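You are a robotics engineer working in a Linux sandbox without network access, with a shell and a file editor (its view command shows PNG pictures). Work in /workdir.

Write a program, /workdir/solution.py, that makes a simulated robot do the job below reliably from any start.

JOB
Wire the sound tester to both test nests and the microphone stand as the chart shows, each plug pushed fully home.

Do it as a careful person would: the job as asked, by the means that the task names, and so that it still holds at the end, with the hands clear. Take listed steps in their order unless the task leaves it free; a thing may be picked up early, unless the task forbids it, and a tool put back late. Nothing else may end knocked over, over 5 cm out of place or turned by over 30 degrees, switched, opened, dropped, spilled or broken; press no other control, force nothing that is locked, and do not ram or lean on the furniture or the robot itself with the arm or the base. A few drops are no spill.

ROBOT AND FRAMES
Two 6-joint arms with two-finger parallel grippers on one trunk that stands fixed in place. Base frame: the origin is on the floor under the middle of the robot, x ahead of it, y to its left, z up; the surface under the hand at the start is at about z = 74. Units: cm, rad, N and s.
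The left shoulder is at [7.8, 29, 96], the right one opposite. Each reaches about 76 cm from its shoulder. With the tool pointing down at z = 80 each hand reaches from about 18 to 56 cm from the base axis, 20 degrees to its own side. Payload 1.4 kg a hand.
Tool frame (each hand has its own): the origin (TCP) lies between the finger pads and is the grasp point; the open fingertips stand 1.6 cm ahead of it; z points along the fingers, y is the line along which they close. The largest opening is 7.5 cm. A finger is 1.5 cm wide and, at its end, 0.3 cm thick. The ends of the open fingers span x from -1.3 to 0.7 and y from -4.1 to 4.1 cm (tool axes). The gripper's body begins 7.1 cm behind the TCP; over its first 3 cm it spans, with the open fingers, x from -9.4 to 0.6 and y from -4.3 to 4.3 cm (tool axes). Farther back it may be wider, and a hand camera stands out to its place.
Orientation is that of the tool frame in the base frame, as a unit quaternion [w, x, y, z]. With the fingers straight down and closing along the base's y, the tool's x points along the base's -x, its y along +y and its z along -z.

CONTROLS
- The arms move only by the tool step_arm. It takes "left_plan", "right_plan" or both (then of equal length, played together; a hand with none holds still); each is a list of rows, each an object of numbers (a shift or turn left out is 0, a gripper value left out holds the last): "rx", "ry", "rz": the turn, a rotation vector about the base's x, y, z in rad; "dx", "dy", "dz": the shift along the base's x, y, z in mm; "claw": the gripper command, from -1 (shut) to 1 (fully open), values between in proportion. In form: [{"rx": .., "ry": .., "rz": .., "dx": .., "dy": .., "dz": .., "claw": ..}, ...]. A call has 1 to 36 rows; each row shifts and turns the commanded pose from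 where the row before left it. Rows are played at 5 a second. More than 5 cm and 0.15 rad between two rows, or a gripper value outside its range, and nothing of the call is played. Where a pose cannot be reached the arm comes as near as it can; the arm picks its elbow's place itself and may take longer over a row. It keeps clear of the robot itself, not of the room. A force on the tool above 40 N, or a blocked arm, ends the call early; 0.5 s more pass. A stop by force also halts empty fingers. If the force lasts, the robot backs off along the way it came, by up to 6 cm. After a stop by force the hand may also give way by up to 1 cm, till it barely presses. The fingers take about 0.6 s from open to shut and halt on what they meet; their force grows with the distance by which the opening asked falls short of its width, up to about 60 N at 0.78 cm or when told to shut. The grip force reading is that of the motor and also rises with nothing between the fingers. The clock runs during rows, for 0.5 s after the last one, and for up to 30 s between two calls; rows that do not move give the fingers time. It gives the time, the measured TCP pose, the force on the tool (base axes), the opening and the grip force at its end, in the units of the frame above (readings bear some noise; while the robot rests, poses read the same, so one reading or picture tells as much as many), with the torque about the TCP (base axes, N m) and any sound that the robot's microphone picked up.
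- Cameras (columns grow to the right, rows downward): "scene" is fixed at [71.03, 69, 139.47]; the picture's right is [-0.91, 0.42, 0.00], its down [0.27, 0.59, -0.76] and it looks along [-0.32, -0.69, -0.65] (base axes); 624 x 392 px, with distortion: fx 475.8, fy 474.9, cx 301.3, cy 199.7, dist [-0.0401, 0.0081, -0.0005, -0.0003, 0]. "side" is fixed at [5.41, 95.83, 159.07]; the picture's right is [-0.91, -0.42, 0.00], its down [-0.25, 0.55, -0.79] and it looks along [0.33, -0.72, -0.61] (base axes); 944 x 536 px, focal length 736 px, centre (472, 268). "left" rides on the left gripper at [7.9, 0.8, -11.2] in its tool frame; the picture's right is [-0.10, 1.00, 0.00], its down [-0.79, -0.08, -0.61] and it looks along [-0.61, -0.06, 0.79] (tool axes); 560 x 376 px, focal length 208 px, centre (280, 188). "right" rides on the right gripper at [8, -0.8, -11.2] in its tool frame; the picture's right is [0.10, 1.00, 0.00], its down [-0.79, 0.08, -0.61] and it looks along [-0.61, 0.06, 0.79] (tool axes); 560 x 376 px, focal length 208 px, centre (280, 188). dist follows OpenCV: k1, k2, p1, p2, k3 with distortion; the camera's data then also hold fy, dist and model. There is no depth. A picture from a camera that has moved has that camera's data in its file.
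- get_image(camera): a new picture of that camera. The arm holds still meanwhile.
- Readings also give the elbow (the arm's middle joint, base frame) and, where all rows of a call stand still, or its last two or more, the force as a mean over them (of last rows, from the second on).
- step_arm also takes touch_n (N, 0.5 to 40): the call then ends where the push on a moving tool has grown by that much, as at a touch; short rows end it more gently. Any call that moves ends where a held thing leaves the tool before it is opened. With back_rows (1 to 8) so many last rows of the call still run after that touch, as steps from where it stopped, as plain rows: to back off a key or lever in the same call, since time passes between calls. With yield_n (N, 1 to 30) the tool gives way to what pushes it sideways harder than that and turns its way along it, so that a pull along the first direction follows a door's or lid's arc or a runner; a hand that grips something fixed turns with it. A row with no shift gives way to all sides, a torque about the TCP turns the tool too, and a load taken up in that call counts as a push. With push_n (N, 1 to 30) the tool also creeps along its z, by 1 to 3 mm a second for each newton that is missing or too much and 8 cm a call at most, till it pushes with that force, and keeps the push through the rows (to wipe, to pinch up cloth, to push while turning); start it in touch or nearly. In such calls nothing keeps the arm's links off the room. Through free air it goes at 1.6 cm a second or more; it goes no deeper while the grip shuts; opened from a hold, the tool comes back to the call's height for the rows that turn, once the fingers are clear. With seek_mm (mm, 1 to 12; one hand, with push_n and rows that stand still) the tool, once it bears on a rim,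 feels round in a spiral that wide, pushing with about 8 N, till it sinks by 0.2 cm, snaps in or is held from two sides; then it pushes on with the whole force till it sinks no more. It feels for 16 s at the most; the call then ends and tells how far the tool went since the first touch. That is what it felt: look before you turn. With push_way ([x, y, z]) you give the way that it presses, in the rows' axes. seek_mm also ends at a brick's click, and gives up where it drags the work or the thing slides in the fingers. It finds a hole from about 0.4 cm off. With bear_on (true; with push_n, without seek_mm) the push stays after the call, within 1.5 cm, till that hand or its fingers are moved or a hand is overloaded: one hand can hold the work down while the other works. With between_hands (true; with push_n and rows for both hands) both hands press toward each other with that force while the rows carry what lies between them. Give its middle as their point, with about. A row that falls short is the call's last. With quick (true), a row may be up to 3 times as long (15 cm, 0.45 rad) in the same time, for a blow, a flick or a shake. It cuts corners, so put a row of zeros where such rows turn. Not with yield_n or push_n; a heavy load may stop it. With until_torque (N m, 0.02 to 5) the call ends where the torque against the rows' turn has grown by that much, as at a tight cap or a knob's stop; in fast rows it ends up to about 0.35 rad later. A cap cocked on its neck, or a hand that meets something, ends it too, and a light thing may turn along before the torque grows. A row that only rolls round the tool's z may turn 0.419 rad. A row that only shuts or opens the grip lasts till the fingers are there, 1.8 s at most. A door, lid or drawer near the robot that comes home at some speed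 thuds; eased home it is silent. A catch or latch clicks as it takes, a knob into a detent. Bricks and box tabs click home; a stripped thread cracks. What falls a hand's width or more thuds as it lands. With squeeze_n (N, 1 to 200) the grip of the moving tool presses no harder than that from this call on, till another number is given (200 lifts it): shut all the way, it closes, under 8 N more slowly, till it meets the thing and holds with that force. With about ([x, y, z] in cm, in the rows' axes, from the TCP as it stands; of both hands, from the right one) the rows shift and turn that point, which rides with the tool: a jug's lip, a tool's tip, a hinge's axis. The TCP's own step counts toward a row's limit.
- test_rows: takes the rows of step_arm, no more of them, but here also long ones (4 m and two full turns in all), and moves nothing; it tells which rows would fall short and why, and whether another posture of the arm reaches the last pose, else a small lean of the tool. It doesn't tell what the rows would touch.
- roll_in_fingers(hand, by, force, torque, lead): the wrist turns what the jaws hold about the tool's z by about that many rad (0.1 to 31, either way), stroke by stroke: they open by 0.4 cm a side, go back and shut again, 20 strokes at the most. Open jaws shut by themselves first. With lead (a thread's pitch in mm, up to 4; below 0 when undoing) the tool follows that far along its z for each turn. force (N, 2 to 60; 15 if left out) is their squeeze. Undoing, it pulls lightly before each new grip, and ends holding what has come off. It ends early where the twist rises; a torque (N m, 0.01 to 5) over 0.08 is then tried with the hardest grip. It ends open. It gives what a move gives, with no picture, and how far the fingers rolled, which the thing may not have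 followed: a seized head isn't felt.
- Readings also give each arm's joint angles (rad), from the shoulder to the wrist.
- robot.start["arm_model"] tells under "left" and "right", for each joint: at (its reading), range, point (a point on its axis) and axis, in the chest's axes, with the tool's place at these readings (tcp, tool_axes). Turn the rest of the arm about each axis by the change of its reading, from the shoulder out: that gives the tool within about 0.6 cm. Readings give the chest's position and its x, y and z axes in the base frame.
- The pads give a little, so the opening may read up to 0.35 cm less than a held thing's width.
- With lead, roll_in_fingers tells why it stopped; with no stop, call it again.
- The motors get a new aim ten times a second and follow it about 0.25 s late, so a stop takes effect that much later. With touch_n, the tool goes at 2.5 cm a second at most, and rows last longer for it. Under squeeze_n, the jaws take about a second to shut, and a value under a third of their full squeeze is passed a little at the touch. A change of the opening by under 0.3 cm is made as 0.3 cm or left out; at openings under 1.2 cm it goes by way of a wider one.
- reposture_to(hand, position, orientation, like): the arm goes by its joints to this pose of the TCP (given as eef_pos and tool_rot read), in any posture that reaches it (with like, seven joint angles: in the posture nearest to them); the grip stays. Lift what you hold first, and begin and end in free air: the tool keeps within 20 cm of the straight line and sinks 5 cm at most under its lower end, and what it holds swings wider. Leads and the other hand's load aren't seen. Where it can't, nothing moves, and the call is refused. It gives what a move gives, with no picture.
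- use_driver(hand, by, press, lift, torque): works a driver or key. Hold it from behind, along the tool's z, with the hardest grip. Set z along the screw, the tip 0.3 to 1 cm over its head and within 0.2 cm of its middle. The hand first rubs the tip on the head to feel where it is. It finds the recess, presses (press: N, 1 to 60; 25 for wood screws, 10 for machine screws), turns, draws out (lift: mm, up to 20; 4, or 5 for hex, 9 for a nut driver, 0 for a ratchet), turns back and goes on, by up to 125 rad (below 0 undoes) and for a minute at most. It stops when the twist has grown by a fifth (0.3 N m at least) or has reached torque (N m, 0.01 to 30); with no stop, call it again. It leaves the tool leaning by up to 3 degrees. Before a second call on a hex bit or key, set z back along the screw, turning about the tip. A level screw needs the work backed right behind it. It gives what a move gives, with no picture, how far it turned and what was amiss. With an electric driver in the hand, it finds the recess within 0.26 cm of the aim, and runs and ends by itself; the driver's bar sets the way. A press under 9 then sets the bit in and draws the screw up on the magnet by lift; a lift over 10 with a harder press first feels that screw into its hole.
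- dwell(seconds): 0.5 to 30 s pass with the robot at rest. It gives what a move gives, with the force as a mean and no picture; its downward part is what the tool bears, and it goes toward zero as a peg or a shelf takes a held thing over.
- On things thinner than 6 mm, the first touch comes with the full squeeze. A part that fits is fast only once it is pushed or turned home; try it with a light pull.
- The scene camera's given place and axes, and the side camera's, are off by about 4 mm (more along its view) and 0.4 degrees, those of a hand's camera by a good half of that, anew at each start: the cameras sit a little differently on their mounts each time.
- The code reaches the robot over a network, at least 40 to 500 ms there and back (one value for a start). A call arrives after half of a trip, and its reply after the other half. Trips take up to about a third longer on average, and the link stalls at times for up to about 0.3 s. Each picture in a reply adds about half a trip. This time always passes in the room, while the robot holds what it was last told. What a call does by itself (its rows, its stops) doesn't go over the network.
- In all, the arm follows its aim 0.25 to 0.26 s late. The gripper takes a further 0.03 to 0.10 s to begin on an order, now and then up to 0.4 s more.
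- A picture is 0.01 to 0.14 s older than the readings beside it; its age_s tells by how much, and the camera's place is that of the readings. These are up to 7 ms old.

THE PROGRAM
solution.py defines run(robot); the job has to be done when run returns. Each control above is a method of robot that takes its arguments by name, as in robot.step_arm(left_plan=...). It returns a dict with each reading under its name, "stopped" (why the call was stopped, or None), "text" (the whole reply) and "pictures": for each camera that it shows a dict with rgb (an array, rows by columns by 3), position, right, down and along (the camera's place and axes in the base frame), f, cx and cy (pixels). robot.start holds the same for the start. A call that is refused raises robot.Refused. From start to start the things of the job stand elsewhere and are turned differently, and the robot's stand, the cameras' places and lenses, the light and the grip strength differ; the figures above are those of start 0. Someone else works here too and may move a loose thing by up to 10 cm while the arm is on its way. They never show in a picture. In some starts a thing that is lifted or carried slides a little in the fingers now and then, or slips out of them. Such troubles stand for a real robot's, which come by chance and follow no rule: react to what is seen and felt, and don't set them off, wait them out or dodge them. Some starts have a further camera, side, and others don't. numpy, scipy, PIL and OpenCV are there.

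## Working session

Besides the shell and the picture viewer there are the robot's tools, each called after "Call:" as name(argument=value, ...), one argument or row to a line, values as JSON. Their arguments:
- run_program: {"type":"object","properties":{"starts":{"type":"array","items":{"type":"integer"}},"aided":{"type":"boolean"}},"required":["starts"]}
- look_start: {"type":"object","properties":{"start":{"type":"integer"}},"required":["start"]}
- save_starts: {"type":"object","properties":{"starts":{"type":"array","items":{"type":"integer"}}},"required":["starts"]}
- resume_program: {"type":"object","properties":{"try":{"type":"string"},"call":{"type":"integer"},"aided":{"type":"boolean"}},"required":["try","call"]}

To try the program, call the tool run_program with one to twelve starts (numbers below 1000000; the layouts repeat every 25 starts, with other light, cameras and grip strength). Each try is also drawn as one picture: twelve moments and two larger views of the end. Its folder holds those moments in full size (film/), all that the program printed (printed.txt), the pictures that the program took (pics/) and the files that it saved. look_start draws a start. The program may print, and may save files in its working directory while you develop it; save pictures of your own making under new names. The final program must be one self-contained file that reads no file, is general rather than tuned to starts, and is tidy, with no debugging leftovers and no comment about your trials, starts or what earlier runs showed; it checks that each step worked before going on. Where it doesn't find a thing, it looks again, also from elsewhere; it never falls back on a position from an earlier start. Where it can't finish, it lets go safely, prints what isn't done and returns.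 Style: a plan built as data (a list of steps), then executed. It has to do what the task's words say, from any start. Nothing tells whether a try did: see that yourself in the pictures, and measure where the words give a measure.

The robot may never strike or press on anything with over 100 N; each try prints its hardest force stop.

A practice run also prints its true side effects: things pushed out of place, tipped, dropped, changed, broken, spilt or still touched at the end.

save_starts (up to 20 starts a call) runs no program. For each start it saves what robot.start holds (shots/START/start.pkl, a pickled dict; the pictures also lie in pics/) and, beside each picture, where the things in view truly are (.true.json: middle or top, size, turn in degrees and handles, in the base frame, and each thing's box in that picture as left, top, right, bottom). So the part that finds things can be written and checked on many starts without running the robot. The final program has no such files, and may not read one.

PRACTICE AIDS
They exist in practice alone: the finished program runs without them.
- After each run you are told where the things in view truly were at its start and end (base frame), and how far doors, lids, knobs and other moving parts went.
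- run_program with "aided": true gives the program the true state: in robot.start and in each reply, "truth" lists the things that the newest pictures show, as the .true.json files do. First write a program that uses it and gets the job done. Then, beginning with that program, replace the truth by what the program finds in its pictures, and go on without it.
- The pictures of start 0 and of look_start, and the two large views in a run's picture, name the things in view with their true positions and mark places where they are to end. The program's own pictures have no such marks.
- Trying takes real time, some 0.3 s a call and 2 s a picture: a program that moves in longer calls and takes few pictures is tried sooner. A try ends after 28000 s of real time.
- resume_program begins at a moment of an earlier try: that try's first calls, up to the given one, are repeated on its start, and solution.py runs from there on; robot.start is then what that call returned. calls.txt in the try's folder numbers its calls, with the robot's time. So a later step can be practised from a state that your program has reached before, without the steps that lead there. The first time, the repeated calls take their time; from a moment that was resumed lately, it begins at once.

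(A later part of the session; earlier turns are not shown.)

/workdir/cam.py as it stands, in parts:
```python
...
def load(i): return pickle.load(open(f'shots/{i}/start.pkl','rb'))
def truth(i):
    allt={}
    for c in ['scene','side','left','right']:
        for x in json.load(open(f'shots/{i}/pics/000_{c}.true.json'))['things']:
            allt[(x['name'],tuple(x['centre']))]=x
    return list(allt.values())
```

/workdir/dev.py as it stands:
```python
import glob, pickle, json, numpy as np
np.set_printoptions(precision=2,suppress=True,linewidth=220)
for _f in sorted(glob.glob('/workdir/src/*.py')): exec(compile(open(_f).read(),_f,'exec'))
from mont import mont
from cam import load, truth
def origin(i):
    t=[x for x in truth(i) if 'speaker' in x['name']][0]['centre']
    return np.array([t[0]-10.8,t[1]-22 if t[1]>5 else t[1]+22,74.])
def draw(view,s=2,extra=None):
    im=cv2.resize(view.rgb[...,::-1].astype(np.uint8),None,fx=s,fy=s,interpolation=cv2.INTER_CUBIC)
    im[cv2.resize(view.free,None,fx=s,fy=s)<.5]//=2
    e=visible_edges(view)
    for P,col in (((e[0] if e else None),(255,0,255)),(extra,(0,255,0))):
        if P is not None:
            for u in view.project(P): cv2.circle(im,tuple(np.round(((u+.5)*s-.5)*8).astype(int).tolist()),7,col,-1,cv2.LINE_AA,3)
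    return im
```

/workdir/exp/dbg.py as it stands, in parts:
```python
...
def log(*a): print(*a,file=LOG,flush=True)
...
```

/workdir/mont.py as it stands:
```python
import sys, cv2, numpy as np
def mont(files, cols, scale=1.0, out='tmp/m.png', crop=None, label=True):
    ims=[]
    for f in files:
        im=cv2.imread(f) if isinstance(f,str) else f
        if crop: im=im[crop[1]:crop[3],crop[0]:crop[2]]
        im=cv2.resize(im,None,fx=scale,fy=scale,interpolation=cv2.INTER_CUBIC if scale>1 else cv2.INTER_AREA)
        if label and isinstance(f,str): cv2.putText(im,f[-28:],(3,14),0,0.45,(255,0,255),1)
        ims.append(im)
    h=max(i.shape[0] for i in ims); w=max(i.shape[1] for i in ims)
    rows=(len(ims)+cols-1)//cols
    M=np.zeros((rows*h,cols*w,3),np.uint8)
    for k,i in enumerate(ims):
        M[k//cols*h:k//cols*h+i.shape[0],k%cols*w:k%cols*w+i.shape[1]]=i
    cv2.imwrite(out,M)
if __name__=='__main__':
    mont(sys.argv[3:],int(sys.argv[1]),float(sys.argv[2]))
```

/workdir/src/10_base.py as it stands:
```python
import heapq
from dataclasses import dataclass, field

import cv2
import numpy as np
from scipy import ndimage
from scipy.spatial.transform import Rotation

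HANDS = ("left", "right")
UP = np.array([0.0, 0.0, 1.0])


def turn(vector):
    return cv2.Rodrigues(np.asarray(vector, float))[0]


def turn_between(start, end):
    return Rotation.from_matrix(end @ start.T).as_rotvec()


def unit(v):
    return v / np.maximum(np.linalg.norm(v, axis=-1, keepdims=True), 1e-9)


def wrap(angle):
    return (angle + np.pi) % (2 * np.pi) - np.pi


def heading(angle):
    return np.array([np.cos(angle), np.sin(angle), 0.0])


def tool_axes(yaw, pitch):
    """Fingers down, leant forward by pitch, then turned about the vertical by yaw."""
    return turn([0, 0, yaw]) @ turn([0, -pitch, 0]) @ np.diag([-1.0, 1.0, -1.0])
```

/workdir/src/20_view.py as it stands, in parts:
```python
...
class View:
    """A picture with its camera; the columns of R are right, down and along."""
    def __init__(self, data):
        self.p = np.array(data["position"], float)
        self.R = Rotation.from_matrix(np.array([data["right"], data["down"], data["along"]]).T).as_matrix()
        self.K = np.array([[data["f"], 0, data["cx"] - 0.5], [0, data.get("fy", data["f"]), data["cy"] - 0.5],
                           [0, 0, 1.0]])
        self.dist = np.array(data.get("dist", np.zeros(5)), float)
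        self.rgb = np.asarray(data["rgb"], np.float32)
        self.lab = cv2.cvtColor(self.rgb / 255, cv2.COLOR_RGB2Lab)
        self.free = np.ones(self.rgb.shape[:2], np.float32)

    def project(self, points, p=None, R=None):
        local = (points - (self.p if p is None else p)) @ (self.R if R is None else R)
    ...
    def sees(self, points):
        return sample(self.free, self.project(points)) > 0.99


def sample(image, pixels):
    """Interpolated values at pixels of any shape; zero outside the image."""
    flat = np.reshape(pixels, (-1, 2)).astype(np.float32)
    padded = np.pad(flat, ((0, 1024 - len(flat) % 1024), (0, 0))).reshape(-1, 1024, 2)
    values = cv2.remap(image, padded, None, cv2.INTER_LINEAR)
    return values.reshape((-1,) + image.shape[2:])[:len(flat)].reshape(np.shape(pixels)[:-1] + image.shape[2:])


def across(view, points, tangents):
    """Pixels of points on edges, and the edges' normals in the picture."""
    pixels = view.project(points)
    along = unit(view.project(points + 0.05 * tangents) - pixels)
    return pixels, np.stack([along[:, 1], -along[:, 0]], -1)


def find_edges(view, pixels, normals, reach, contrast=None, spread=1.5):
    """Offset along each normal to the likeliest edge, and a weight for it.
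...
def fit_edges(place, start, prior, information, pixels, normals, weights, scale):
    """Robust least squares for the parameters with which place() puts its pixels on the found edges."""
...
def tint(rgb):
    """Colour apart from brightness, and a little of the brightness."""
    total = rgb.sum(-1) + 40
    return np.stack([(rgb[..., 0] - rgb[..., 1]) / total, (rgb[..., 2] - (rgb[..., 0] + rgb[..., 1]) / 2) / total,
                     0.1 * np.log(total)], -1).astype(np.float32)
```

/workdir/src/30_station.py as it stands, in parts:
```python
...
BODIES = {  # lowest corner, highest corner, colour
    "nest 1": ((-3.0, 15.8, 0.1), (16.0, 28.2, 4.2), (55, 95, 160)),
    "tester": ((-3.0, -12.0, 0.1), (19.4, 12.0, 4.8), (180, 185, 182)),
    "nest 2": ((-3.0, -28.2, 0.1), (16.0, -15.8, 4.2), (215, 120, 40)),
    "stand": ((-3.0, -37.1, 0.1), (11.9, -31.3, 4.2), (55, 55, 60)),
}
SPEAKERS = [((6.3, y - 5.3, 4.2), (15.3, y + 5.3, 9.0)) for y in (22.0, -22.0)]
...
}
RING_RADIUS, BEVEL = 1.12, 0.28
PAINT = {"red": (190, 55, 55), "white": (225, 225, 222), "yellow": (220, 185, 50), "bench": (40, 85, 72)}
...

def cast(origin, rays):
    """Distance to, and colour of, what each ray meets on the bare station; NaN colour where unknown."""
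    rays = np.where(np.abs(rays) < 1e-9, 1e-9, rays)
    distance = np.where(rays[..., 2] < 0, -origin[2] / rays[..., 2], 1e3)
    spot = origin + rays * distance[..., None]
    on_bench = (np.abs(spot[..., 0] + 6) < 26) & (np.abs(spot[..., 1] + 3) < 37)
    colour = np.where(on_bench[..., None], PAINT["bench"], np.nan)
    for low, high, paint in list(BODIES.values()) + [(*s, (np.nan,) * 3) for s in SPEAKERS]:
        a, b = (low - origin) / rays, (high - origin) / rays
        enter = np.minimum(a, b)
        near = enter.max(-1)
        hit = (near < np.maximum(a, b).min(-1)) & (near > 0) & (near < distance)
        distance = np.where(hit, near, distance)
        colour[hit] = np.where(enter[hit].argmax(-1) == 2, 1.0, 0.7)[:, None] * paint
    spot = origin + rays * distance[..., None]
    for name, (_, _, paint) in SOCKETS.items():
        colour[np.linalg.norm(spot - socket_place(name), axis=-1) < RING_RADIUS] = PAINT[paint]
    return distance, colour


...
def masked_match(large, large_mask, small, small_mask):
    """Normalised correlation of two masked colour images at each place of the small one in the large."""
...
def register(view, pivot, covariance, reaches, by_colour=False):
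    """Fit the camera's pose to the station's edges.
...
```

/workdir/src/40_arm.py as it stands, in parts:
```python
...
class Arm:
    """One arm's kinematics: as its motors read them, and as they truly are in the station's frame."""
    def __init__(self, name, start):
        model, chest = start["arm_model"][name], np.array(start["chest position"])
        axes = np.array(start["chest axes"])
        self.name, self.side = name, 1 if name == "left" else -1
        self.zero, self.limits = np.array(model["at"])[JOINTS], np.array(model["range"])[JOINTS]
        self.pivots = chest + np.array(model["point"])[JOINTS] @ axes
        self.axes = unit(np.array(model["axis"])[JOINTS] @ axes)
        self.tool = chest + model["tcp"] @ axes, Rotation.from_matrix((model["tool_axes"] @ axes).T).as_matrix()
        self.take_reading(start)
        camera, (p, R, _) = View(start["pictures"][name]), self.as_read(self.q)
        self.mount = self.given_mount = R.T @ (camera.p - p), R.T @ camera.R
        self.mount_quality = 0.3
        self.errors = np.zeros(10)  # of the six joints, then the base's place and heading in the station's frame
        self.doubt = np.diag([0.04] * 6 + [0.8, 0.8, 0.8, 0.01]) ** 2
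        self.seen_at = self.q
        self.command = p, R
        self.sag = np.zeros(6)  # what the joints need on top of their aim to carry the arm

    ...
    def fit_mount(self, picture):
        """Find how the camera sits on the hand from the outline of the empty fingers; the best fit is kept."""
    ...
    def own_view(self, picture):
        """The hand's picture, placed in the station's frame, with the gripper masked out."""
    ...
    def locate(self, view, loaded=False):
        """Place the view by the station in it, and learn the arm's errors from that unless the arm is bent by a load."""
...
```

View /workdir/tmp/m.png

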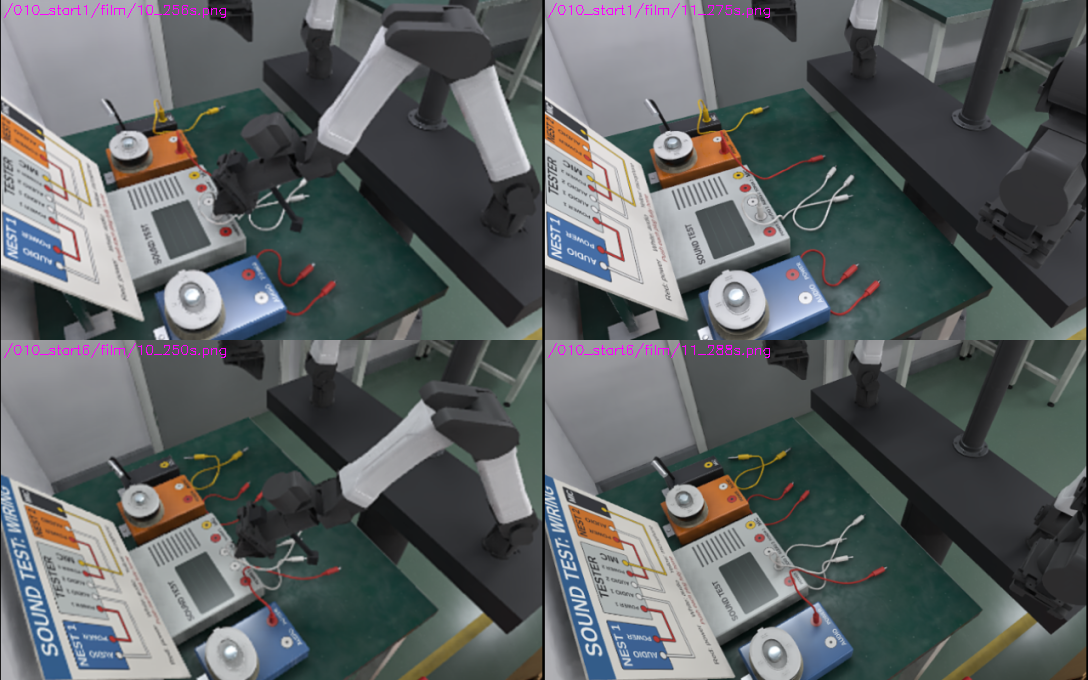

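```bash
cd /workdir && cat >> src/30_station.py <<'E'


def find_station(view):
    """Move a view from the base frame into the station's; gives the base's place and heading there, or None."""
    def grid(xs, ys, z):
        return np.stack(np.broadcast_arrays(xs[:, None], ys[None], z), -1)

    area = grid(np.arange(5, 95, 0.5), np.arange(-80, 80, 0.5), BENCH + 4.4)
    seen, free = tint(sample(view.rgb, view.project(area))), np.float32(view.sees(area))
    around, guesses = grid(np.arange(-20, 20, 0.5), np.arange(-44, 44, 0.5), 4.4), []
    for angle in np.radians(np.arange(-24, 25, 4)):
        eye, spots = np.array([0.0, 0.0, 1000.0]), around @ turn(UP * angle)
        model = tint(cast(eye, unit(spots - eye))[1])
        known = np.float32(~np.isnan(model[..., 0]) & (np.abs(spots[..., 0] - 2) < 13))
        score = masked_match(seen, free, np.nan_to_num(model), known)
        score *= np.sqrt(cv2.matchTemplate(free, known, cv2.TM_CCORR).clip(0) / known.sum())
        best = np.unravel_index(score.argmax(), score.shape)
        guesses.append((score.max(), angle, area[best] - around[0, 0]))
    p, R, fits = view.p, view.R, []
    for _, angle, origin in sorted(guesses, key=lambda guess: -guess[0])[:3]:
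        view.p, view.R = (p - origin) @ turn(UP * angle), turn(-UP * angle) @ R
        doubt = np.diag([1.5, 1.5, 0.8, 0.02, 0.02, 0.06]) ** 2
        fits.append((register(view, np.zeros(3), doubt, (8, 5, 3, 2, 2))[0], view.p, view.R, origin))
    quality, view.p, view.R, origin = max(fits, key=lambda fit: fit[0])
    base = view.R @ R.T
    origin = p - view.p @ base
    angle = np.arctan2(base[1, 0], base[0, 0])
    view.quality = quality
    return np.r_[-turn(UP * angle) @ origin, angle] if quality > 0.5 else None
E
sed -i 's/^RING_RADIUS, BEVEL = 1.12, 0.28/RING_RADIUS, BEVEL = 1.12, 0.28\nBENCH = 74.0  # about, above the floor/' src/30_station.py
cat > src/35_plugs.py <<'E'


# ---------------------------------------------------------------- plugs

PLUG_RADIUS = {"red": 0.6, "white": 0.6, "yellow": 0.7}
PIN_LENGTH = {"red": 1.0, "white": 1.4, "yellow": 3.0}
PIN_RADIUS = {"red": 0.27, "white": 0.18, "yellow": 0.32}
BODY_LENGTH, RELIEF_LENGTH = 3.0, 1.0


@dataclass
class Plug:
    colour: str
    nose: np.ndarray  # middle of the body's front face
    way: np.ndarray  # in which the pin points
    score: float = 0.0

    def at(self, along):
        return self.nose + np.multiply.outer(along, self.way)

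    @property
    def middle(self):
        return self.at(-BODY_LENGTH / 2)

    @property
    def tip(self):
        return self.at(PIN_LENGTH[self.colour])

    def moved(self, p, R):
        return Plug(self.colour, p + R @ self.nose, R @ self.way, self.score)


def paint_map(view, colour):
    """For each pixel, how like a lead of this colour it is, from 0 to 1."""
    if colour not in view.maps:
        rgb = cv2.GaussianBlur(view.rgb, (0, 0), 0.6)
        red, blue = np.moveaxis(tint(rgb)[..., :2], -1, 0)
        if colour == "red":
            like = np.minimum((red + 0.02) / 0.26, (blue + 0.36) / 0.1)
        elif colour == "yellow":
            like = np.minimum((-blue - 0.06) / 0.16, (0.24 - red) / 0.08)
        else:
            size = int(np.clip(4.0 * view.K[0, 0] / view.p[2], 21, 61)) | 1
            level = np.log(np.minimum(rgb[..., 0], 1.15 * rgb[..., 2]) + 20)
            ground = cv2.morphologyEx(level, cv2.MORPH_OPEN, np.ones((size, size)))
            top = cv2.dilate(level, np.ones((size // 4, size // 4)))
            like = np.minimum((level - ground) / np.maximum(top - ground, 0.45) * 1.6 - 0.35,
                              (0.17 - np.hypot(red, blue)) / 0.07)
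        view.maps[colour] = np.float32(np.clip(like, 0, 1))
    return view.maps[colour]


def plug_likeness(view, colour, noses, ways):
    """How well a plug at each of these poses matches the picture: about 1 for a plug in clear view."""
    radius, pin = PLUG_RADIUS[colour], PIN_LENGTH[colour]
    sideways = unit(np.cross(ways, noses - view.p))

    def share(alongs, offsets):
        s, t = (m.ravel()[:, None, None] for m in np.meshgrid(alongs, offsets))
        pixels = view.project(noses + s * ways + t * sideways)
        free = sample(view.free, pixels)
        return (sample(paint_map(view, colour), pixels) * free + 0.5 * (1 - free)).mean(0)

    body = np.linspace(-2.75, -0.25, 6)
    filled = np.minimum(np.minimum(share(body, [0.25 - radius]), share(body, [radius - 0.25])), share(body, [0]))
    ends = share([-2.75, -0.25], [0.25 - radius, radius - 0.25])
    flanks = share(body, [-radius - 0.25, radius + 0.25])
    shoulders = share([0.45, -3.7], [-0.6, 0.6])
    behind = share([-3.5, -3.8], [-0.2, 0, 0.2]) + share([-4.4, -4.8], [0])
    ahead = share([0.5, 0.8], [-0.22, 0, 0.22]) + share([pin + 0.4, pin + 0.8], [0])
    return filled * (0.3 + 0.5 * ends - 0.35 * flanks - 0.35 * shoulders + 0.125 * (behind - ahead))


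def plug_outline(plug, eye):
    """Points on a plug's outline as seen from eye, their tangents, and the directions out of the plug."""
    radius, ray = PLUG_RADIUS[plug.colour], unit(plug.middle - eye)
    side = unit(np.cross(plug.way, ray))
    back = np.cross(plug.way, side) * np.sign(plug.way @ ray)
    outline = []
    for sign in (-1, 1):
        outline += [(plug.at(s) + sign * radius * side, plug.way, sign * side) for s in np.linspace(-2.7, -0.3, 9)]
        for along, out in ((0, 1), (-BODY_LENGTH, -1)):
            for share in (0.62, 0.72, 0.82):
                rim = sign * share * side + out * np.sqrt(1 - share ** 2) * back
                outline.append((plug.at(along) + radius * rim, np.cross(plug.way, rim), out * plug.way))
    return (np.array(m) for m in zip(*outline))


def fit_plug(view, plug, shifts, spin, doubt, reaches, painted=True):
    """Shift the plug along two directions and turn it about a third till its outline lies on the picture's edges."""
    colour = cv2.cvtColor(np.float32([[PAINT[plug.colour], PAINT["bench"]]]) / 255, cv2.COLOR_RGB2Lab)[0]

    def change(x):
        R = turn(x[2] * spin)
        return plug.middle + x[:2] @ shifts - R @ plug.middle, R

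    x = np.zeros(3)
    for reach in reaches:
        p, R = change(x)
        points, tangents, outward = plug_outline(plug, (view.p - p) @ R)
        pixels, normals = across(view, p + points @ R.T, tangents @ R.T)
        normals *= np.sign(((view.project(p + (points + 0.1 * outward) @ R.T) - pixels) * normals).sum(1))[:, None]
        contrast = np.tile(unit(colour[1] - colour[0]), (len(points), 1)) if painted else None
        offset, weights = find_edges(view, pixels, normals, reach, contrast, spread=0.5)
        x, _, error = fit_edges(lambda x: view.project(change(x)[0] + points @ change(x)[1].T), x, np.zeros(3),
                                np.diag(np.array(doubt) ** -2.0), pixels + offset[:, None] * normals, normals,
                                weights, 0.35 * reach + 0.3)
    return plug.moved(*change(x)), np.mean((np.abs(error) < 1.2) & (weights > 0))


def find_plugs(view, colour):
    """The plugs of a colour that lie flat on the bench or on the station's bodies, best first."""
    radius = PLUG_RADIUS[colour]
    thickness = cv2.distanceTransform(np.uint8(paint_map(view, colour) * view.free > 0.5), cv2.DIST_L2, 5)
    rows, columns = np.nonzero((thickness > 1.5) & (thickness >= cv2.dilate(thickness, np.ones((3, 3)))))
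    if len(rows) == 0:
        return []
    rays = view.rays(np.c_[columns, rows])
    distance = cast(view.p - UP * radius, rays)[0]
    seeds, width = view.p + rays * distance[:, None], thickness[rows, columns] * distance / view.K[0, 0]
    keep = (width > 0.33) & (rays[:, 2] < -0.35) & (np.abs(seeds[:, 0] + 12) < 28) & (np.abs(seeds[:, 1]) < 60)
    seeds = seeds[keep][np.unique(np.round(seeds[keep] / 0.4), axis=0, return_index=True)[1]][:400]
    seeds = np.array([seed for seed in seeds if np.abs(seed[2] - radius - ground_height(seed)) < 0.2]).reshape(-1, 3)
    ways = np.repeat([heading(angle) for angle in np.arange(36) * np.pi / 18], 7, axis=0)
    leads = ways * np.tile(np.linspace(0.6, 2.4, 7), 36)[:, None]
    guesses = []
    for seed in seeds:
        scores = plug_likeness(view, colour, seed + leads, ways)
        guesses.append(Plug(colour, seed + leads[scores.argmax()], ways[scores.argmax()], scores.max()))
    plugs = []
    for guess in sorted(guesses, key=lambda plug: -plug.score):
        if guess.score > 0.3 and all(np.linalg.norm(guess.middle - plug.middle) > 1.1 for plug in plugs):
            plug, guess.edges = fit_plug(view, guess, np.eye(3)[:2], UP, (0.3, 0.3, 0.15), (3, 2, 2))
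            plug.edges = guess.edges
            plug.score = plug_likeness(view, colour, plug.nose[None], plug.way[None])[0]
            if plug.score > 0.3 and all(np.linalg.norm(plug.middle - other.middle) > 1.1 for other in plugs):
                plugs.append(plug)
    return sorted(plugs, key=lambda plug: -plug.score)
E
python3 - <<'E'
s=open('/workdir/src/20_view.py').read()
s=s.replace("        self.free = np.ones(self.rgb.shape[:2], np.float32)\n","        self.free = np.ones(self.rgb.shape[:2], np.float32)\n        self.maps, self.quality = {}, 0.0\n")
open('/workdir/src/20_view.py','w').write(s)
s=open('/workdir/src/30_station.py').read()
s=s.replace('''def cast(origin''','''def ground_height(points, margin=0.0):
    """Height of the station's bodies, or of the bench, under points."""
    height = np.zeros(np.shape(points)[:-1])
    for low, high, *_ in list(BODIES.values()) + SPEAKERS:
        over = ((points[..., :2] > np.subtract(low[:2], margin)) & (points[..., :2] < np.add(high[:2], margin))).all(-1)
        height = np.maximum(height, over * high[2])
    return height


def cast(origin''')
open('/workdir/src/30_station.py','w').write(s)
E
cat > a9.py <<'E'
from dev import *
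import sys,time
from multiprocessing import Pool
def trueplugs(T,o):
    out=[]
    for x in T:
        if 'plug' in x['name']:
            c=x['name'].split()[0]; u=heading(np.radians(x['yaw']))*-1*-1; u=-heading(np.radians(x['yaw']+90))
            if u[0]>0: u=-u
            out.append(Plug(c,np.array(x['centre'])-o+u*((PIN_LENGTH[c]+4)/2-PIN_LENGTH[c]),u))
    return out
def one(st):
    S=load(st); o=origin(st); t0=time.time()
    v=View(S['pictures']['scene']); b=find_station(v); t1=time.time()
    V={'scene':v}; msg='%2d q%.2f %s'%(st,v.quality,None if b is None else b+np.r_[o,0])
    if b is None: b=np.r_[-o,0]
    for h in HANDS:
        a=Arm(h,S); a.errors[6:]=b; a.fit_mount(S['pictures'][h]); V[h]=a.own_view(S['pictures'][h]); V[h].quality=a.locate(V[h]); msg+=' %s %.2f'%(h[0],V[h].quality)
    return msg+' t %.1f'%(t1-t0),V,trueplugs(truth(st),o)
if __name__=='__main__':
    R=Pool(4).map(one,range(28))
    for r in R: print(r[0])
    pickle.dump([r[1:] for r in R],open('tmp/V.pkl','wb'))
E
nproc; OMP_NUM_THREADS=1 python3 a9.py
```

```text
2
 0 q0.81 [ 0.33  1.32  0.82 -0.  ] l 0.87 r 0.95 t 1.7
 1 q0.85 [-0.47  1.28  0.25 -0.01] l 0.85 r 0.95 t 1.6
 2 q0.40 None l 0.82 r 0.76 t 1.6
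 3 q0.31 None l 0.83 r 0.89 t 1.4
 4 q0.87 [-0.05 -0.81  0.34  0.01] l 0.84 r 0.90 t 1.7
 5 q0.82 [-0.34  0.12 -0.15  0.  ] l 0.80 r 0.92 t 1.4
 6 q0.90 [-0.2  -0.38  1.11 -0.  ] l 0.91 r 0.94 t 1.3
 7 q0.90 [-0.44  0.35  0.13 -0.  ] l 0.78 r 0.91 t 1.4
 8 q0.82 [ 0.1   1.15  0.26 -0.01] l 0.81 r 0.90 t 1.0
 9 q0.83 [ 0.64 -0.05 -0.01 -0.  ] l 0.84 r 0.93 t 0.7
10 q0.87 [0.29 0.51 0.26 0.  ] l 0.83 r 0.89 t 1.9
11 q0.84 [0.4  0.57 0.05 0.  ] l 0.80 r 0.91 t 1.6
12 q0.93 [ 0.71  0.03 -0.04  0.  ] l 0.89 r 0.92 t 2.0
13 q0.89 [ 1.22  0.97  0.72 -0.01] l 0.86 r 0.92 t 1.8
14 q0.93 [ 0.45  1.27  0.06 -0.  ] l 0.79 r 0.90 t 0.6
15 q0.92 [ 0.89 -0.91 -0.05  0.01] l 0.75 r 0.85 t 1.3
16 q0.94 [ 0.4  -0.53  0.28  0.  ] l 0.81 r 0.86 t 1.5
17 q0.90 [ 0.16  1.13 -0.26 -0.  ] l 0.82 r 0.92 t 1.5
18 q0.87 [-0.5   0.08 -0.25 -0.01] l 0.71 r 0.72 t 0.6
19 q0.41 None l 0.84 r 0.95 t 1.3
20 q0.90 [-0.13  0.26  0.59  0.  ] l 0.74 r 0.76 t 1.8
21 q0.89 [-0.17 -0.05 -0.62  0.  ] l 0.78 r 0.93 t 0.9
22 q0.89 [ 0.17  0.19 -0.4  -0.  ] l 0.79 r 0.87 t 1.4
23 q0.85 [ 0.32 -0.33  0.21 -0.  ] l 0.83 r 0.85 t 1.7
24 q0.94 [ 0.67 -0.18  1.18  0.01] l 0.86 r 0.91 t 1.7
25 q0.92 [ 0.87 -0.51  0.36  0.  ] l 0.84 r 0.95 t 1.2
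26 q0.89 [-0.08  1.04 -0.91  0.  ] l 0.86 r 0.95 t 0.8
27 q0.88 [ 0.01  0.13  0.55 -0.  ] l 0.83 r 0.91 t 1.4
```

```bash
cd /workdir && cat > a10.py <<'E'
from dev import *
ims=[]
for st in (2,3,19):
    S=load(st); v=View(S['pictures']['scene']); find_station(v); ims.append(draw(v,1))
    for h in ('left','right','side'):
        v=View(S['pictures'][h])
        if h!='side': v.free=Arm(h,S).own_view(S['pictures'][h]).free
        b=find_station(v); print(st,h,v.quality,None if b is None else b+np.r_[origin(st),0])
mont(ims,3,.9)
E
python3 a10.py
```

```text
2 left 0.3693467336683417 None
2 right 0.2624113475177305 None
2 side 0.8912685337726524 [ 0.46 -0.07 -0.34 -0.  ]
3 left 0.32064128256513025 None
3 right 0.5813953488372093 [ 2.32  0.45  1.49 -0.03]
3 side 0.8338192419825073 [ 0.27  0.1   0.17 -0.  ]
19 left 0.46680497925311204 None
19 right 0.2879120879120879 None
19 side 0.8870967741935484 [ 0.08 -0.44 -0.13  0.  ]
```

View /workdir/tmp/m.png

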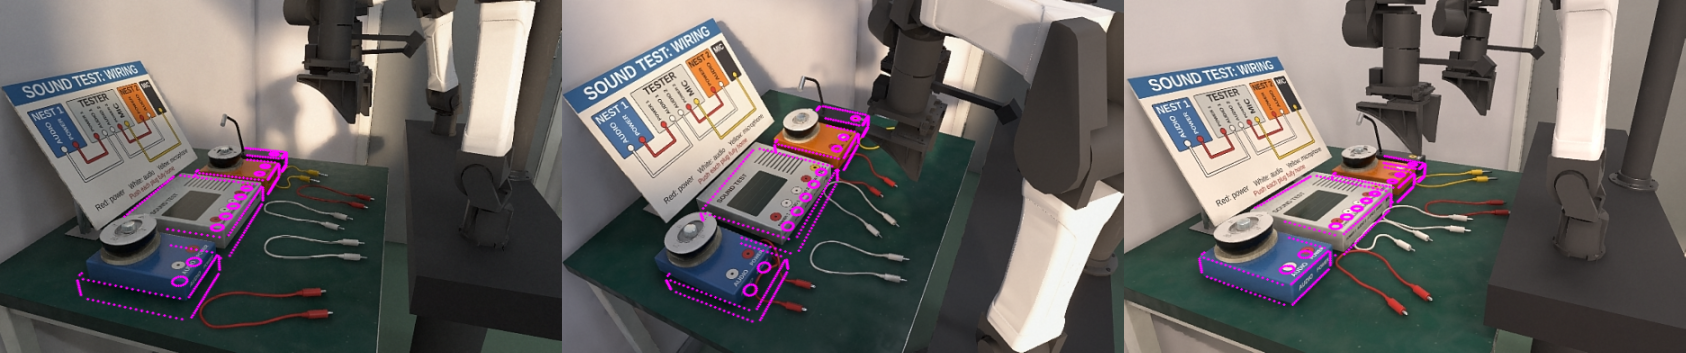

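```bash
cd /workdir && python3 - <<'E'
s=open('src/30_station.py').read()
a=s.index('def find_station(')
s=s[:a]+'''def find_station(view):
    """Move a view from the base frame into the station's; gives the base's place and heading there, or None."""
    def grid(xs, ys):
        return np.stack(np.broadcast_arrays(xs[:, None], ys[None], 4.4), -1)

    area, around = grid(np.arange(5, 95, 0.5), np.arange(-80, 80, 0.5)), grid(np.arange(-20, 20, 0.5), np.arange(-44, 44, 0.5))
    area = area + UP * BENCH
    seen, free = tint(sample(view.rgb, view.project(area))), np.float32(view.sees(area))

    def match(angle, eye):
        spots, eye = around @ turn(UP * angle), eye @ turn(UP * angle)
        model = tint(cast(eye, unit(spots - eye))[1])
        known = np.float32(~np.isnan(model[..., 0]) & (np.abs(spots[..., 0] - 2) < 13))
        score = masked_match(seen, free, np.nan_to_num(model), known)
        score *= (cv2.matchTemplate(free, known, cv2.TM_CCORR).clip(0) / known.sum()) ** 0.3
        return score.max(), angle, area[np.unravel_index(score.argmax(), score.shape)] - around[0, 0]

    p, R, fits = view.p, view.R, []
    rough = max((match(angle, UP * 1000) for angle in (-0.25, 0, 0.25)), key=lambda guess: guess[0])[2]
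    guesses = sorted((match(angle, p - rough) for angle in np.radians(np.arange(-24, 25, 3))), key=lambda guess: -guess[0])
    for (_, angle, origin), by_colour in itertools.product(guesses[:3], (False, True)):
        view.p, view.R = (p - origin) @ turn(UP * angle), turn(-UP * angle) @ R
        doubt = np.diag([1.5, 1.5, 0.8, 0.03, 0.03, 0.06]) ** 2
        fits.append((register(view, np.zeros(3), doubt, (8, 5, 3, 2, 2), by_colour)[0], view.p, view.R))
    view.quality, view.p, view.R = max(fits, key=lambda fit: fit[0])
    base = view.R @ R.T
    angle = np.arctan2(base[1, 0], base[0, 0])
    return np.r_[turn(UP * angle) @ (view.p @ base - p), angle] if view.quality > 0.65 else None
'''
open('src/30_station.py','w').write(s)
s=open('src/10_base.py').read().replace('import heapq','import itertools'); open('src/10_base.py','w').write(s)
s=open('src/40_arm.py').read().replace('[0.8, 0.8, 0.8, 0.01]','[1.0, 1.0, 0.7, 0.01]'); open('src/40_arm.py','w').write(s)
E
python3 a10.py; sed -i 's/Pool(4)/Pool(2)/' a9.py; OMP_NUM_THREADS=1 python3 a9.py | awk '{print $1,$2}' | tr '\n' ' '
cat > a11.py <<'E'
from dev import *
from a9 import trueplugs
import time
R=pickle.load(open('tmp/V.pkl','rb')); ims=[]; st_={}
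def crop(v,p,txt,col):
    u=v.project(p.middle); M=np.float32([[4,0,60-4*u[0]],[0,4,60-4*u[1]]]); im=cv2.warpAffine(v.rgb[...,::-1].astype(np.uint8),M,(120,120),flags=cv2.INTER_CUBIC)
    for q,c in ((p.nose,(255,0,255)),(p.at(-3),(255,255,0))): cv2.circle(im,tuple((v.project(q)*4+M[:,2]).astype(int).tolist()),2,c,-1)
    cv2.putText(im,txt,(1,10),0,.38,col,1); return im
t0=time.time()
for st,(V,T) in enumerate(R):
    for k,v in V.items():
        v.maps={}
        for c in PIN_LENGTH:
            F=find_plugs(v,c); TT=[t for t in T if t.colour==c]
            for f in F:
                t=min(TT,key=lambda t:np.linalg.norm(t.middle-f.middle)); d=np.linalg.norm(t.middle-f.middle); ang=np.degrees(np.arccos(np.clip(t.way@f.way,-1,1)))
                ok=d<1 and ang<25; t.found=getattr(t,'found',[])+[k]*int(ok)
                st_.setdefault((k=='scene',c,ok),[]).append((f.score,f.edges,d,ang))
                if not ok and f.score>.38 and k!='scene': ims.append(crop(v,f,'%d%s F%.2f %.2f'%(st,k[0],f.score,f.edges),(0,0,255)))
                if ok and f.score<.5 and k!='scene': ims.append(crop(v,f,'%d%s ok%.2f %.2f'%(st,k[0],f.score,f.edges),(0,255,0)))
            for t in TT:
                if k!='scene' and k not in getattr(t,'found',[]) and v.sees(t.at(np.array([1.5,0,-3,-4.5]))).all() and unit(t.nose-v.p)[2]<-.6: ims.append(crop(v,t,'%d%s miss'%(st,k[0]),(0,255,255)))
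print(time.time()-t0)
for k in sorted(st_): a=np.array(st_[k]); print(k,len(a),'score',np.percentile(a[:,0],[0,5,50,95,100]),'edges',np.percentile(a[:,1],[5,50,95]),'d',np.percentile(a[:,2],[50,95]),'ang',np.percentile(a[:,3],[50,95]))
print(len(ims)); mont(ims[:78],13,1)
E
python3 a11.py
```

```text
2 left 0.8587257617728532 [-0.1   0.17 -0.21 -0.01]
2 right 0.8354114713216958 [-0.89 -2.55 -3.47 -0.01]
2 side 0.8929159802306426 [ 0.46 -0.07 -0.34 -0.  ]
3 left 0.8166259168704156 [ 1.46 -2.26  1.93  0.  ]
3 right 0.9024390243902439 [ 1.93  1.93  1.06 -0.05]
3 side 0.8352769679300291 [ 0.27  0.1   0.17 -0.  ]
19 left 0.8322851153039832 [ 0.8  -0.36 -0.11  0.02]
19 right 0.9289340101522843 [0.18 1.03 2.31 0.04]
19 side 0.8870967741935484 [ 0.08 -0.44 -0.13  0.  ]
0 q0.81 1 q0.86 2 q0.86 3 q0.87 4 q0.87 5 q0.82 6 q0.90 7 q0.90 8 q0.82 9 q0.83 10 q0.87 11 q0.84 12 q0.93 13 q0.89 14 q0.93 15 q0.93 16 q0.94 17 q0.90 18 q0.87 19 q0.88 20 q0.90 21 q0.89 22 q0.89 23 q0.85 24 q0.94 25 q0.92 26 q0.90 27 q0.88 211.336487531662
(False, 'red', np.False_) 842 score [0.3  0.31 0.35 0.54 0.79] edges [0.07 0.47 0.7 ] d [16.74 30.4 ] ang [107.55 175.42]
(False, 'red', np.True_) 218 score [0.35 0.78 0.97 1.02 1.04] edges [0.77 1.   1.  ] d [0.28 0.7 ] ang [0.77 3.01]
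(False, 'white', np.False_) 1856 score [0.3  0.31 0.41 0.6  0.87] edges [0.13 0.43 0.77] d [21.15 41.32] ang [ 90.46 175.5 ]
(False, 'white', np.True_) 225 score [0.32 0.53 0.91 0.97 0.98] edges [0.73 1.   1.  ] d [0.21 0.53] ang [0.78 2.71]
(False, 'yellow', np.False_) 274 score [0.3  0.3  0.35 0.46 0.62] edges [0.2  0.47 0.68] d [16.4  30.55] ang [114.04 175.85]
(False, 'yellow', np.True_) 105 score [0.33 0.6  0.85 0.98 1.02] edges [0.71 1.   1.  ] d [0.3  0.67] ang [1.02 3.57]
(True, 'red', np.False_) 268 score [0.3  0.3  0.36 0.48 0.73] edges [0.2  0.53 0.77] d [18.83 40.04] ang [139.31 178.47]
(True, 'red', np.True_) 107 score [0.41 0.51 0.84 1.   1.04] edges [0.97 1.   1.  ] d [0.12 0.38] ang [0.8  2.71]
(True, 'white', np.False_) 2344 score [0.3  0.31 0.43 0.61 0.86] edges [0.13 0.43 0.8 ] d [22.94 47.48] ang [ 86.63 173.83]
(True, 'white', np.True_) 105 score [0.33 0.52 0.83 0.92 0.96] edges [0.91 1.   1.  ] d [0.1  0.32] ang [0.8  3.33]
(True, 'yellow', np.False_) 182 score [0.3  0.3  0.34 0.44 0.52] edges [0.17 0.43 0.67] d [18.51 71.08] ang [101.12 176.66]
(True, 'yellow', np.True_) 49 score [0.53 0.56 0.67 0.92 0.95] edges [0.98 1.   1.  ] d [0.08 0.3 ] ang [1.13 3.56]
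1560
```

View /workdir/tmp/m.png

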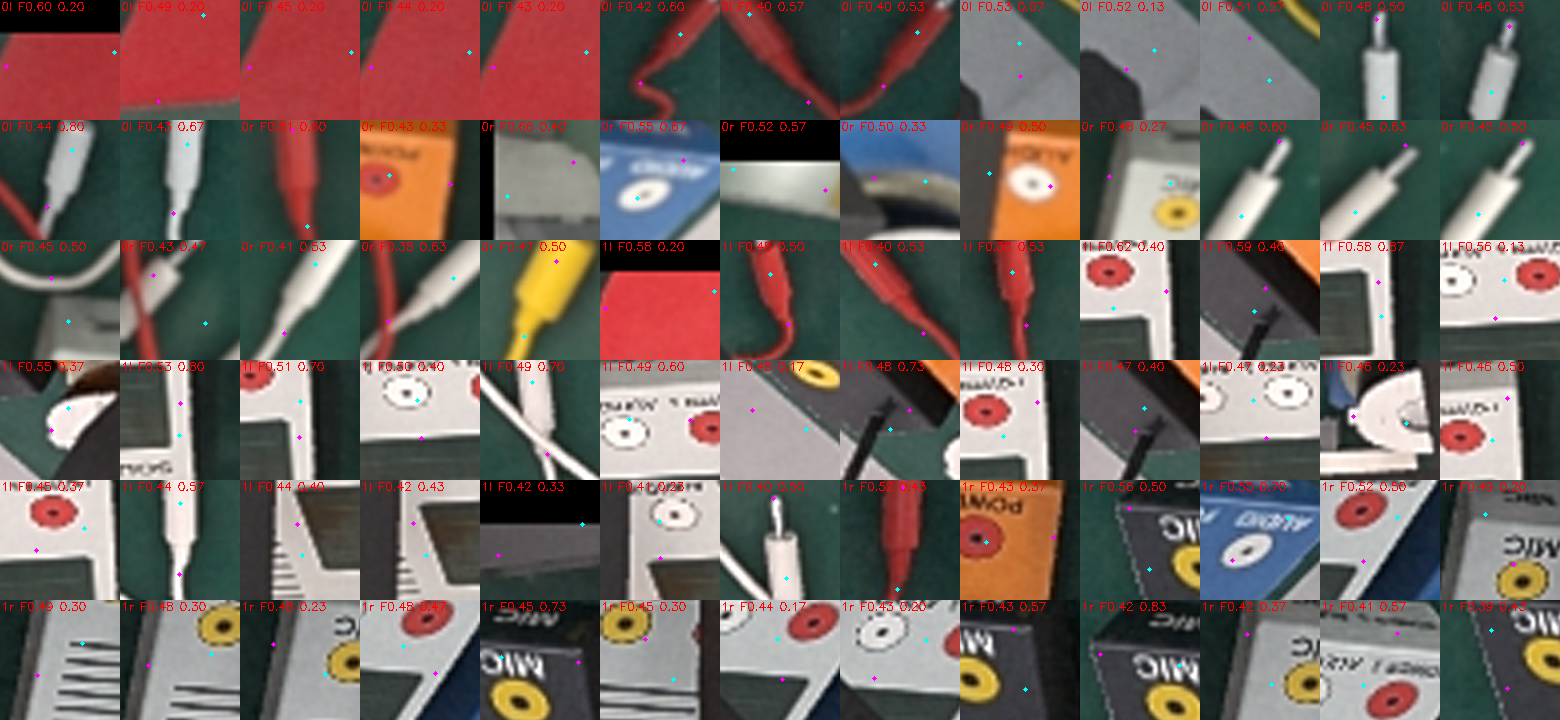

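```bash
cd /workdir && python3 - <<'E'
s=open('src/35_plugs.py').read()
a=s.index('def find_plugs(')
s=s[:a]+'''def line_gap(a, b):
    """Least distance between two sets of points."""
    return np.linalg.norm(a[:, None] - b[None], axis=2).min()


def find_plugs(view, colour, on_station=False):
    """The plugs of a colour that lie flat on the bench, or else on the station's bodies; best first."""
    radius = PLUG_RADIUS[colour]
    thickness = cv2.distanceTransform(np.uint8(paint_map(view, colour) * view.free > 0.5), cv2.DIST_L2, 5)
    rows, columns = np.nonzero((thickness > 1.5) & (thickness >= cv2.dilate(thickness, np.ones((3, 3)))))
    if len(rows) == 0:
        return []
    rays = view.rays(np.c_[columns, rows])
    distance = cast(view.p - UP * radius, rays)[0]
    seeds, width = view.p + rays * distance[:, None], thickness[rows, columns] * distance / view.K[0, 0]
    ground = ground_height(seeds)
    keep = ((width > 0.33) & (width < 2.0) & (rays[:, 2] < -0.3) & (np.abs(seeds[:, :2] - [-12, 0]) < [28, 60]).all(1)
            & (np.abs(seeds[:, 2] - radius - ground) < 0.2) & ((ground > 0) == on_station))
    if not on_station:
        ring = seeds[:, None] + 1.8 * np.array([heading(angle) for angle in np.arange(16) * np.pi / 8])
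        keep &= sample(paint_map(view, "bench") + 0.5 * (1 - view.free), view.project(ring)).mean(1) > 0.3
    seeds = seeds[keep][np.unique(np.round(seeds[keep] / 0.4), axis=0, return_index=True)[1]]
    ways = np.repeat([heading(angle) for angle in np.arange(36) * np.pi / 18], 7, axis=0)
    leads = ways * np.tile(np.linspace(0.6, 2.4, 7), 36)[:, None]
    guesses = []
    for seed in seeds:
        scores = plug_likeness(view, colour, seed + leads, ways)
        guesses.append(Plug(colour, seed + leads[scores.argmax()], ways[scores.argmax()], scores.max()))
    plugs = []
    for guess in sorted(guesses, key=lambda plug: -plug.score):
        if guess.score > 0.35 and all(line_gap(guess.body, plug.body) > 0.8 for plug in plugs):
            plug, edges = fit_plug(view, guess, np.eye(3)[:2], UP, (0.3, 0.3, 0.15), (3, 2, 2))
            plug.score = plug_likeness(view, colour, plug.nose[None], plug.way[None])[0] * min(edges + 0.1, 1)
            if plug.score > 0.35 and all(line_gap(plug.body, other.body) > 0.8 for other in plugs):
                plugs.append(plug)
    return sorted(plugs, key=lambda plug: -plug.score)
'''
s=s.replace('''    @property
    def tip''','''    @property
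    def body(self):
        return self.at(np.linspace(0, -BODY_LENGTH, 7))

    @property
    def tip''')
s=s.replace('''        if colour == "red":
            like''','''        if colour == "bench":
            like = np.minimum((-red - 0.015) / 0.03, (0.09 - blue) / 0.03)
        elif colour == "red":
            like''').replace("how like a lead of this colour it is","how like the bench or a lead of this colour it is")
open('src/35_plugs.py','w').write(s)
s=open('a11.py').read().replace("f.score,f.edges,d,ang","f.score,0,d,ang").replace(" %.2f'%(st,k[0],f.score,f.edges)","'%(st,k[0],f.score)")
open('a11.py','w').write(s)
E
python3 a11.py
```

```text
105.31330037117004
(False, 'red', np.False_) 25 score [0.36 0.36 0.47 0.66 0.71] edges [0. 0. 0.] d [16.52 25.66] ang [102.02 132.96]
(False, 'red', np.True_) 215 score [0.39 0.78 0.97 1.02 1.04] edges [0. 0. 0.] d [0.28 0.66] ang [0.77 2.95]
(False, 'white', np.False_) 24 score [0.35 0.35 0.41 0.67 0.87] edges [0. 0. 0.] d [11.57 50.94] ang [ 77.9  178.22]
(False, 'white', np.True_) 214 score [0.39 0.74 0.92 0.97 0.98] edges [0. 0. 0.] d [0.21 0.46] ang [0.75 2.51]
(False, 'yellow', np.False_) 4 score [0.35 0.36 0.38 0.52 0.55] edges [0. 0. 0.] d [34.19 37.89] ang [161.09 174.3 ]
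(False, 'yellow', np.True_) 101 score [0.44 0.57 0.85 0.98 1.02] edges [0. 0. 0.] d [0.29 0.67] ang [1.02 3.48]
(True, 'red', np.False_) 2 score [0.38 0.39 0.53 0.67 0.68] edges [0. 0. 0.] d [4.46 7.56] ang [30.53 56.36]
(True, 'red', np.True_) 98 score [0.43 0.65 0.86 1.   1.04] edges [0. 0. 0.] d [0.12 0.3 ] ang [0.71 2.71]
(True, 'white', np.False_) 120 score [0.35 0.35 0.45 0.67 0.84] edges [0. 0. 0.] d [26.02 51.55] ang [ 93.47 176.89]
(True, 'white', np.True_) 102 score [0.45 0.53 0.83 0.92 0.96] edges [0. 0. 0.] d [0.09 0.32] ang [0.8  3.31]
(True, 'yellow', np.True_) 46 score [0.53 0.56 0.67 0.92 0.95] edges [0. 0. 0.] d [0.06 0.15] ang [1.01 3.56]
48
```

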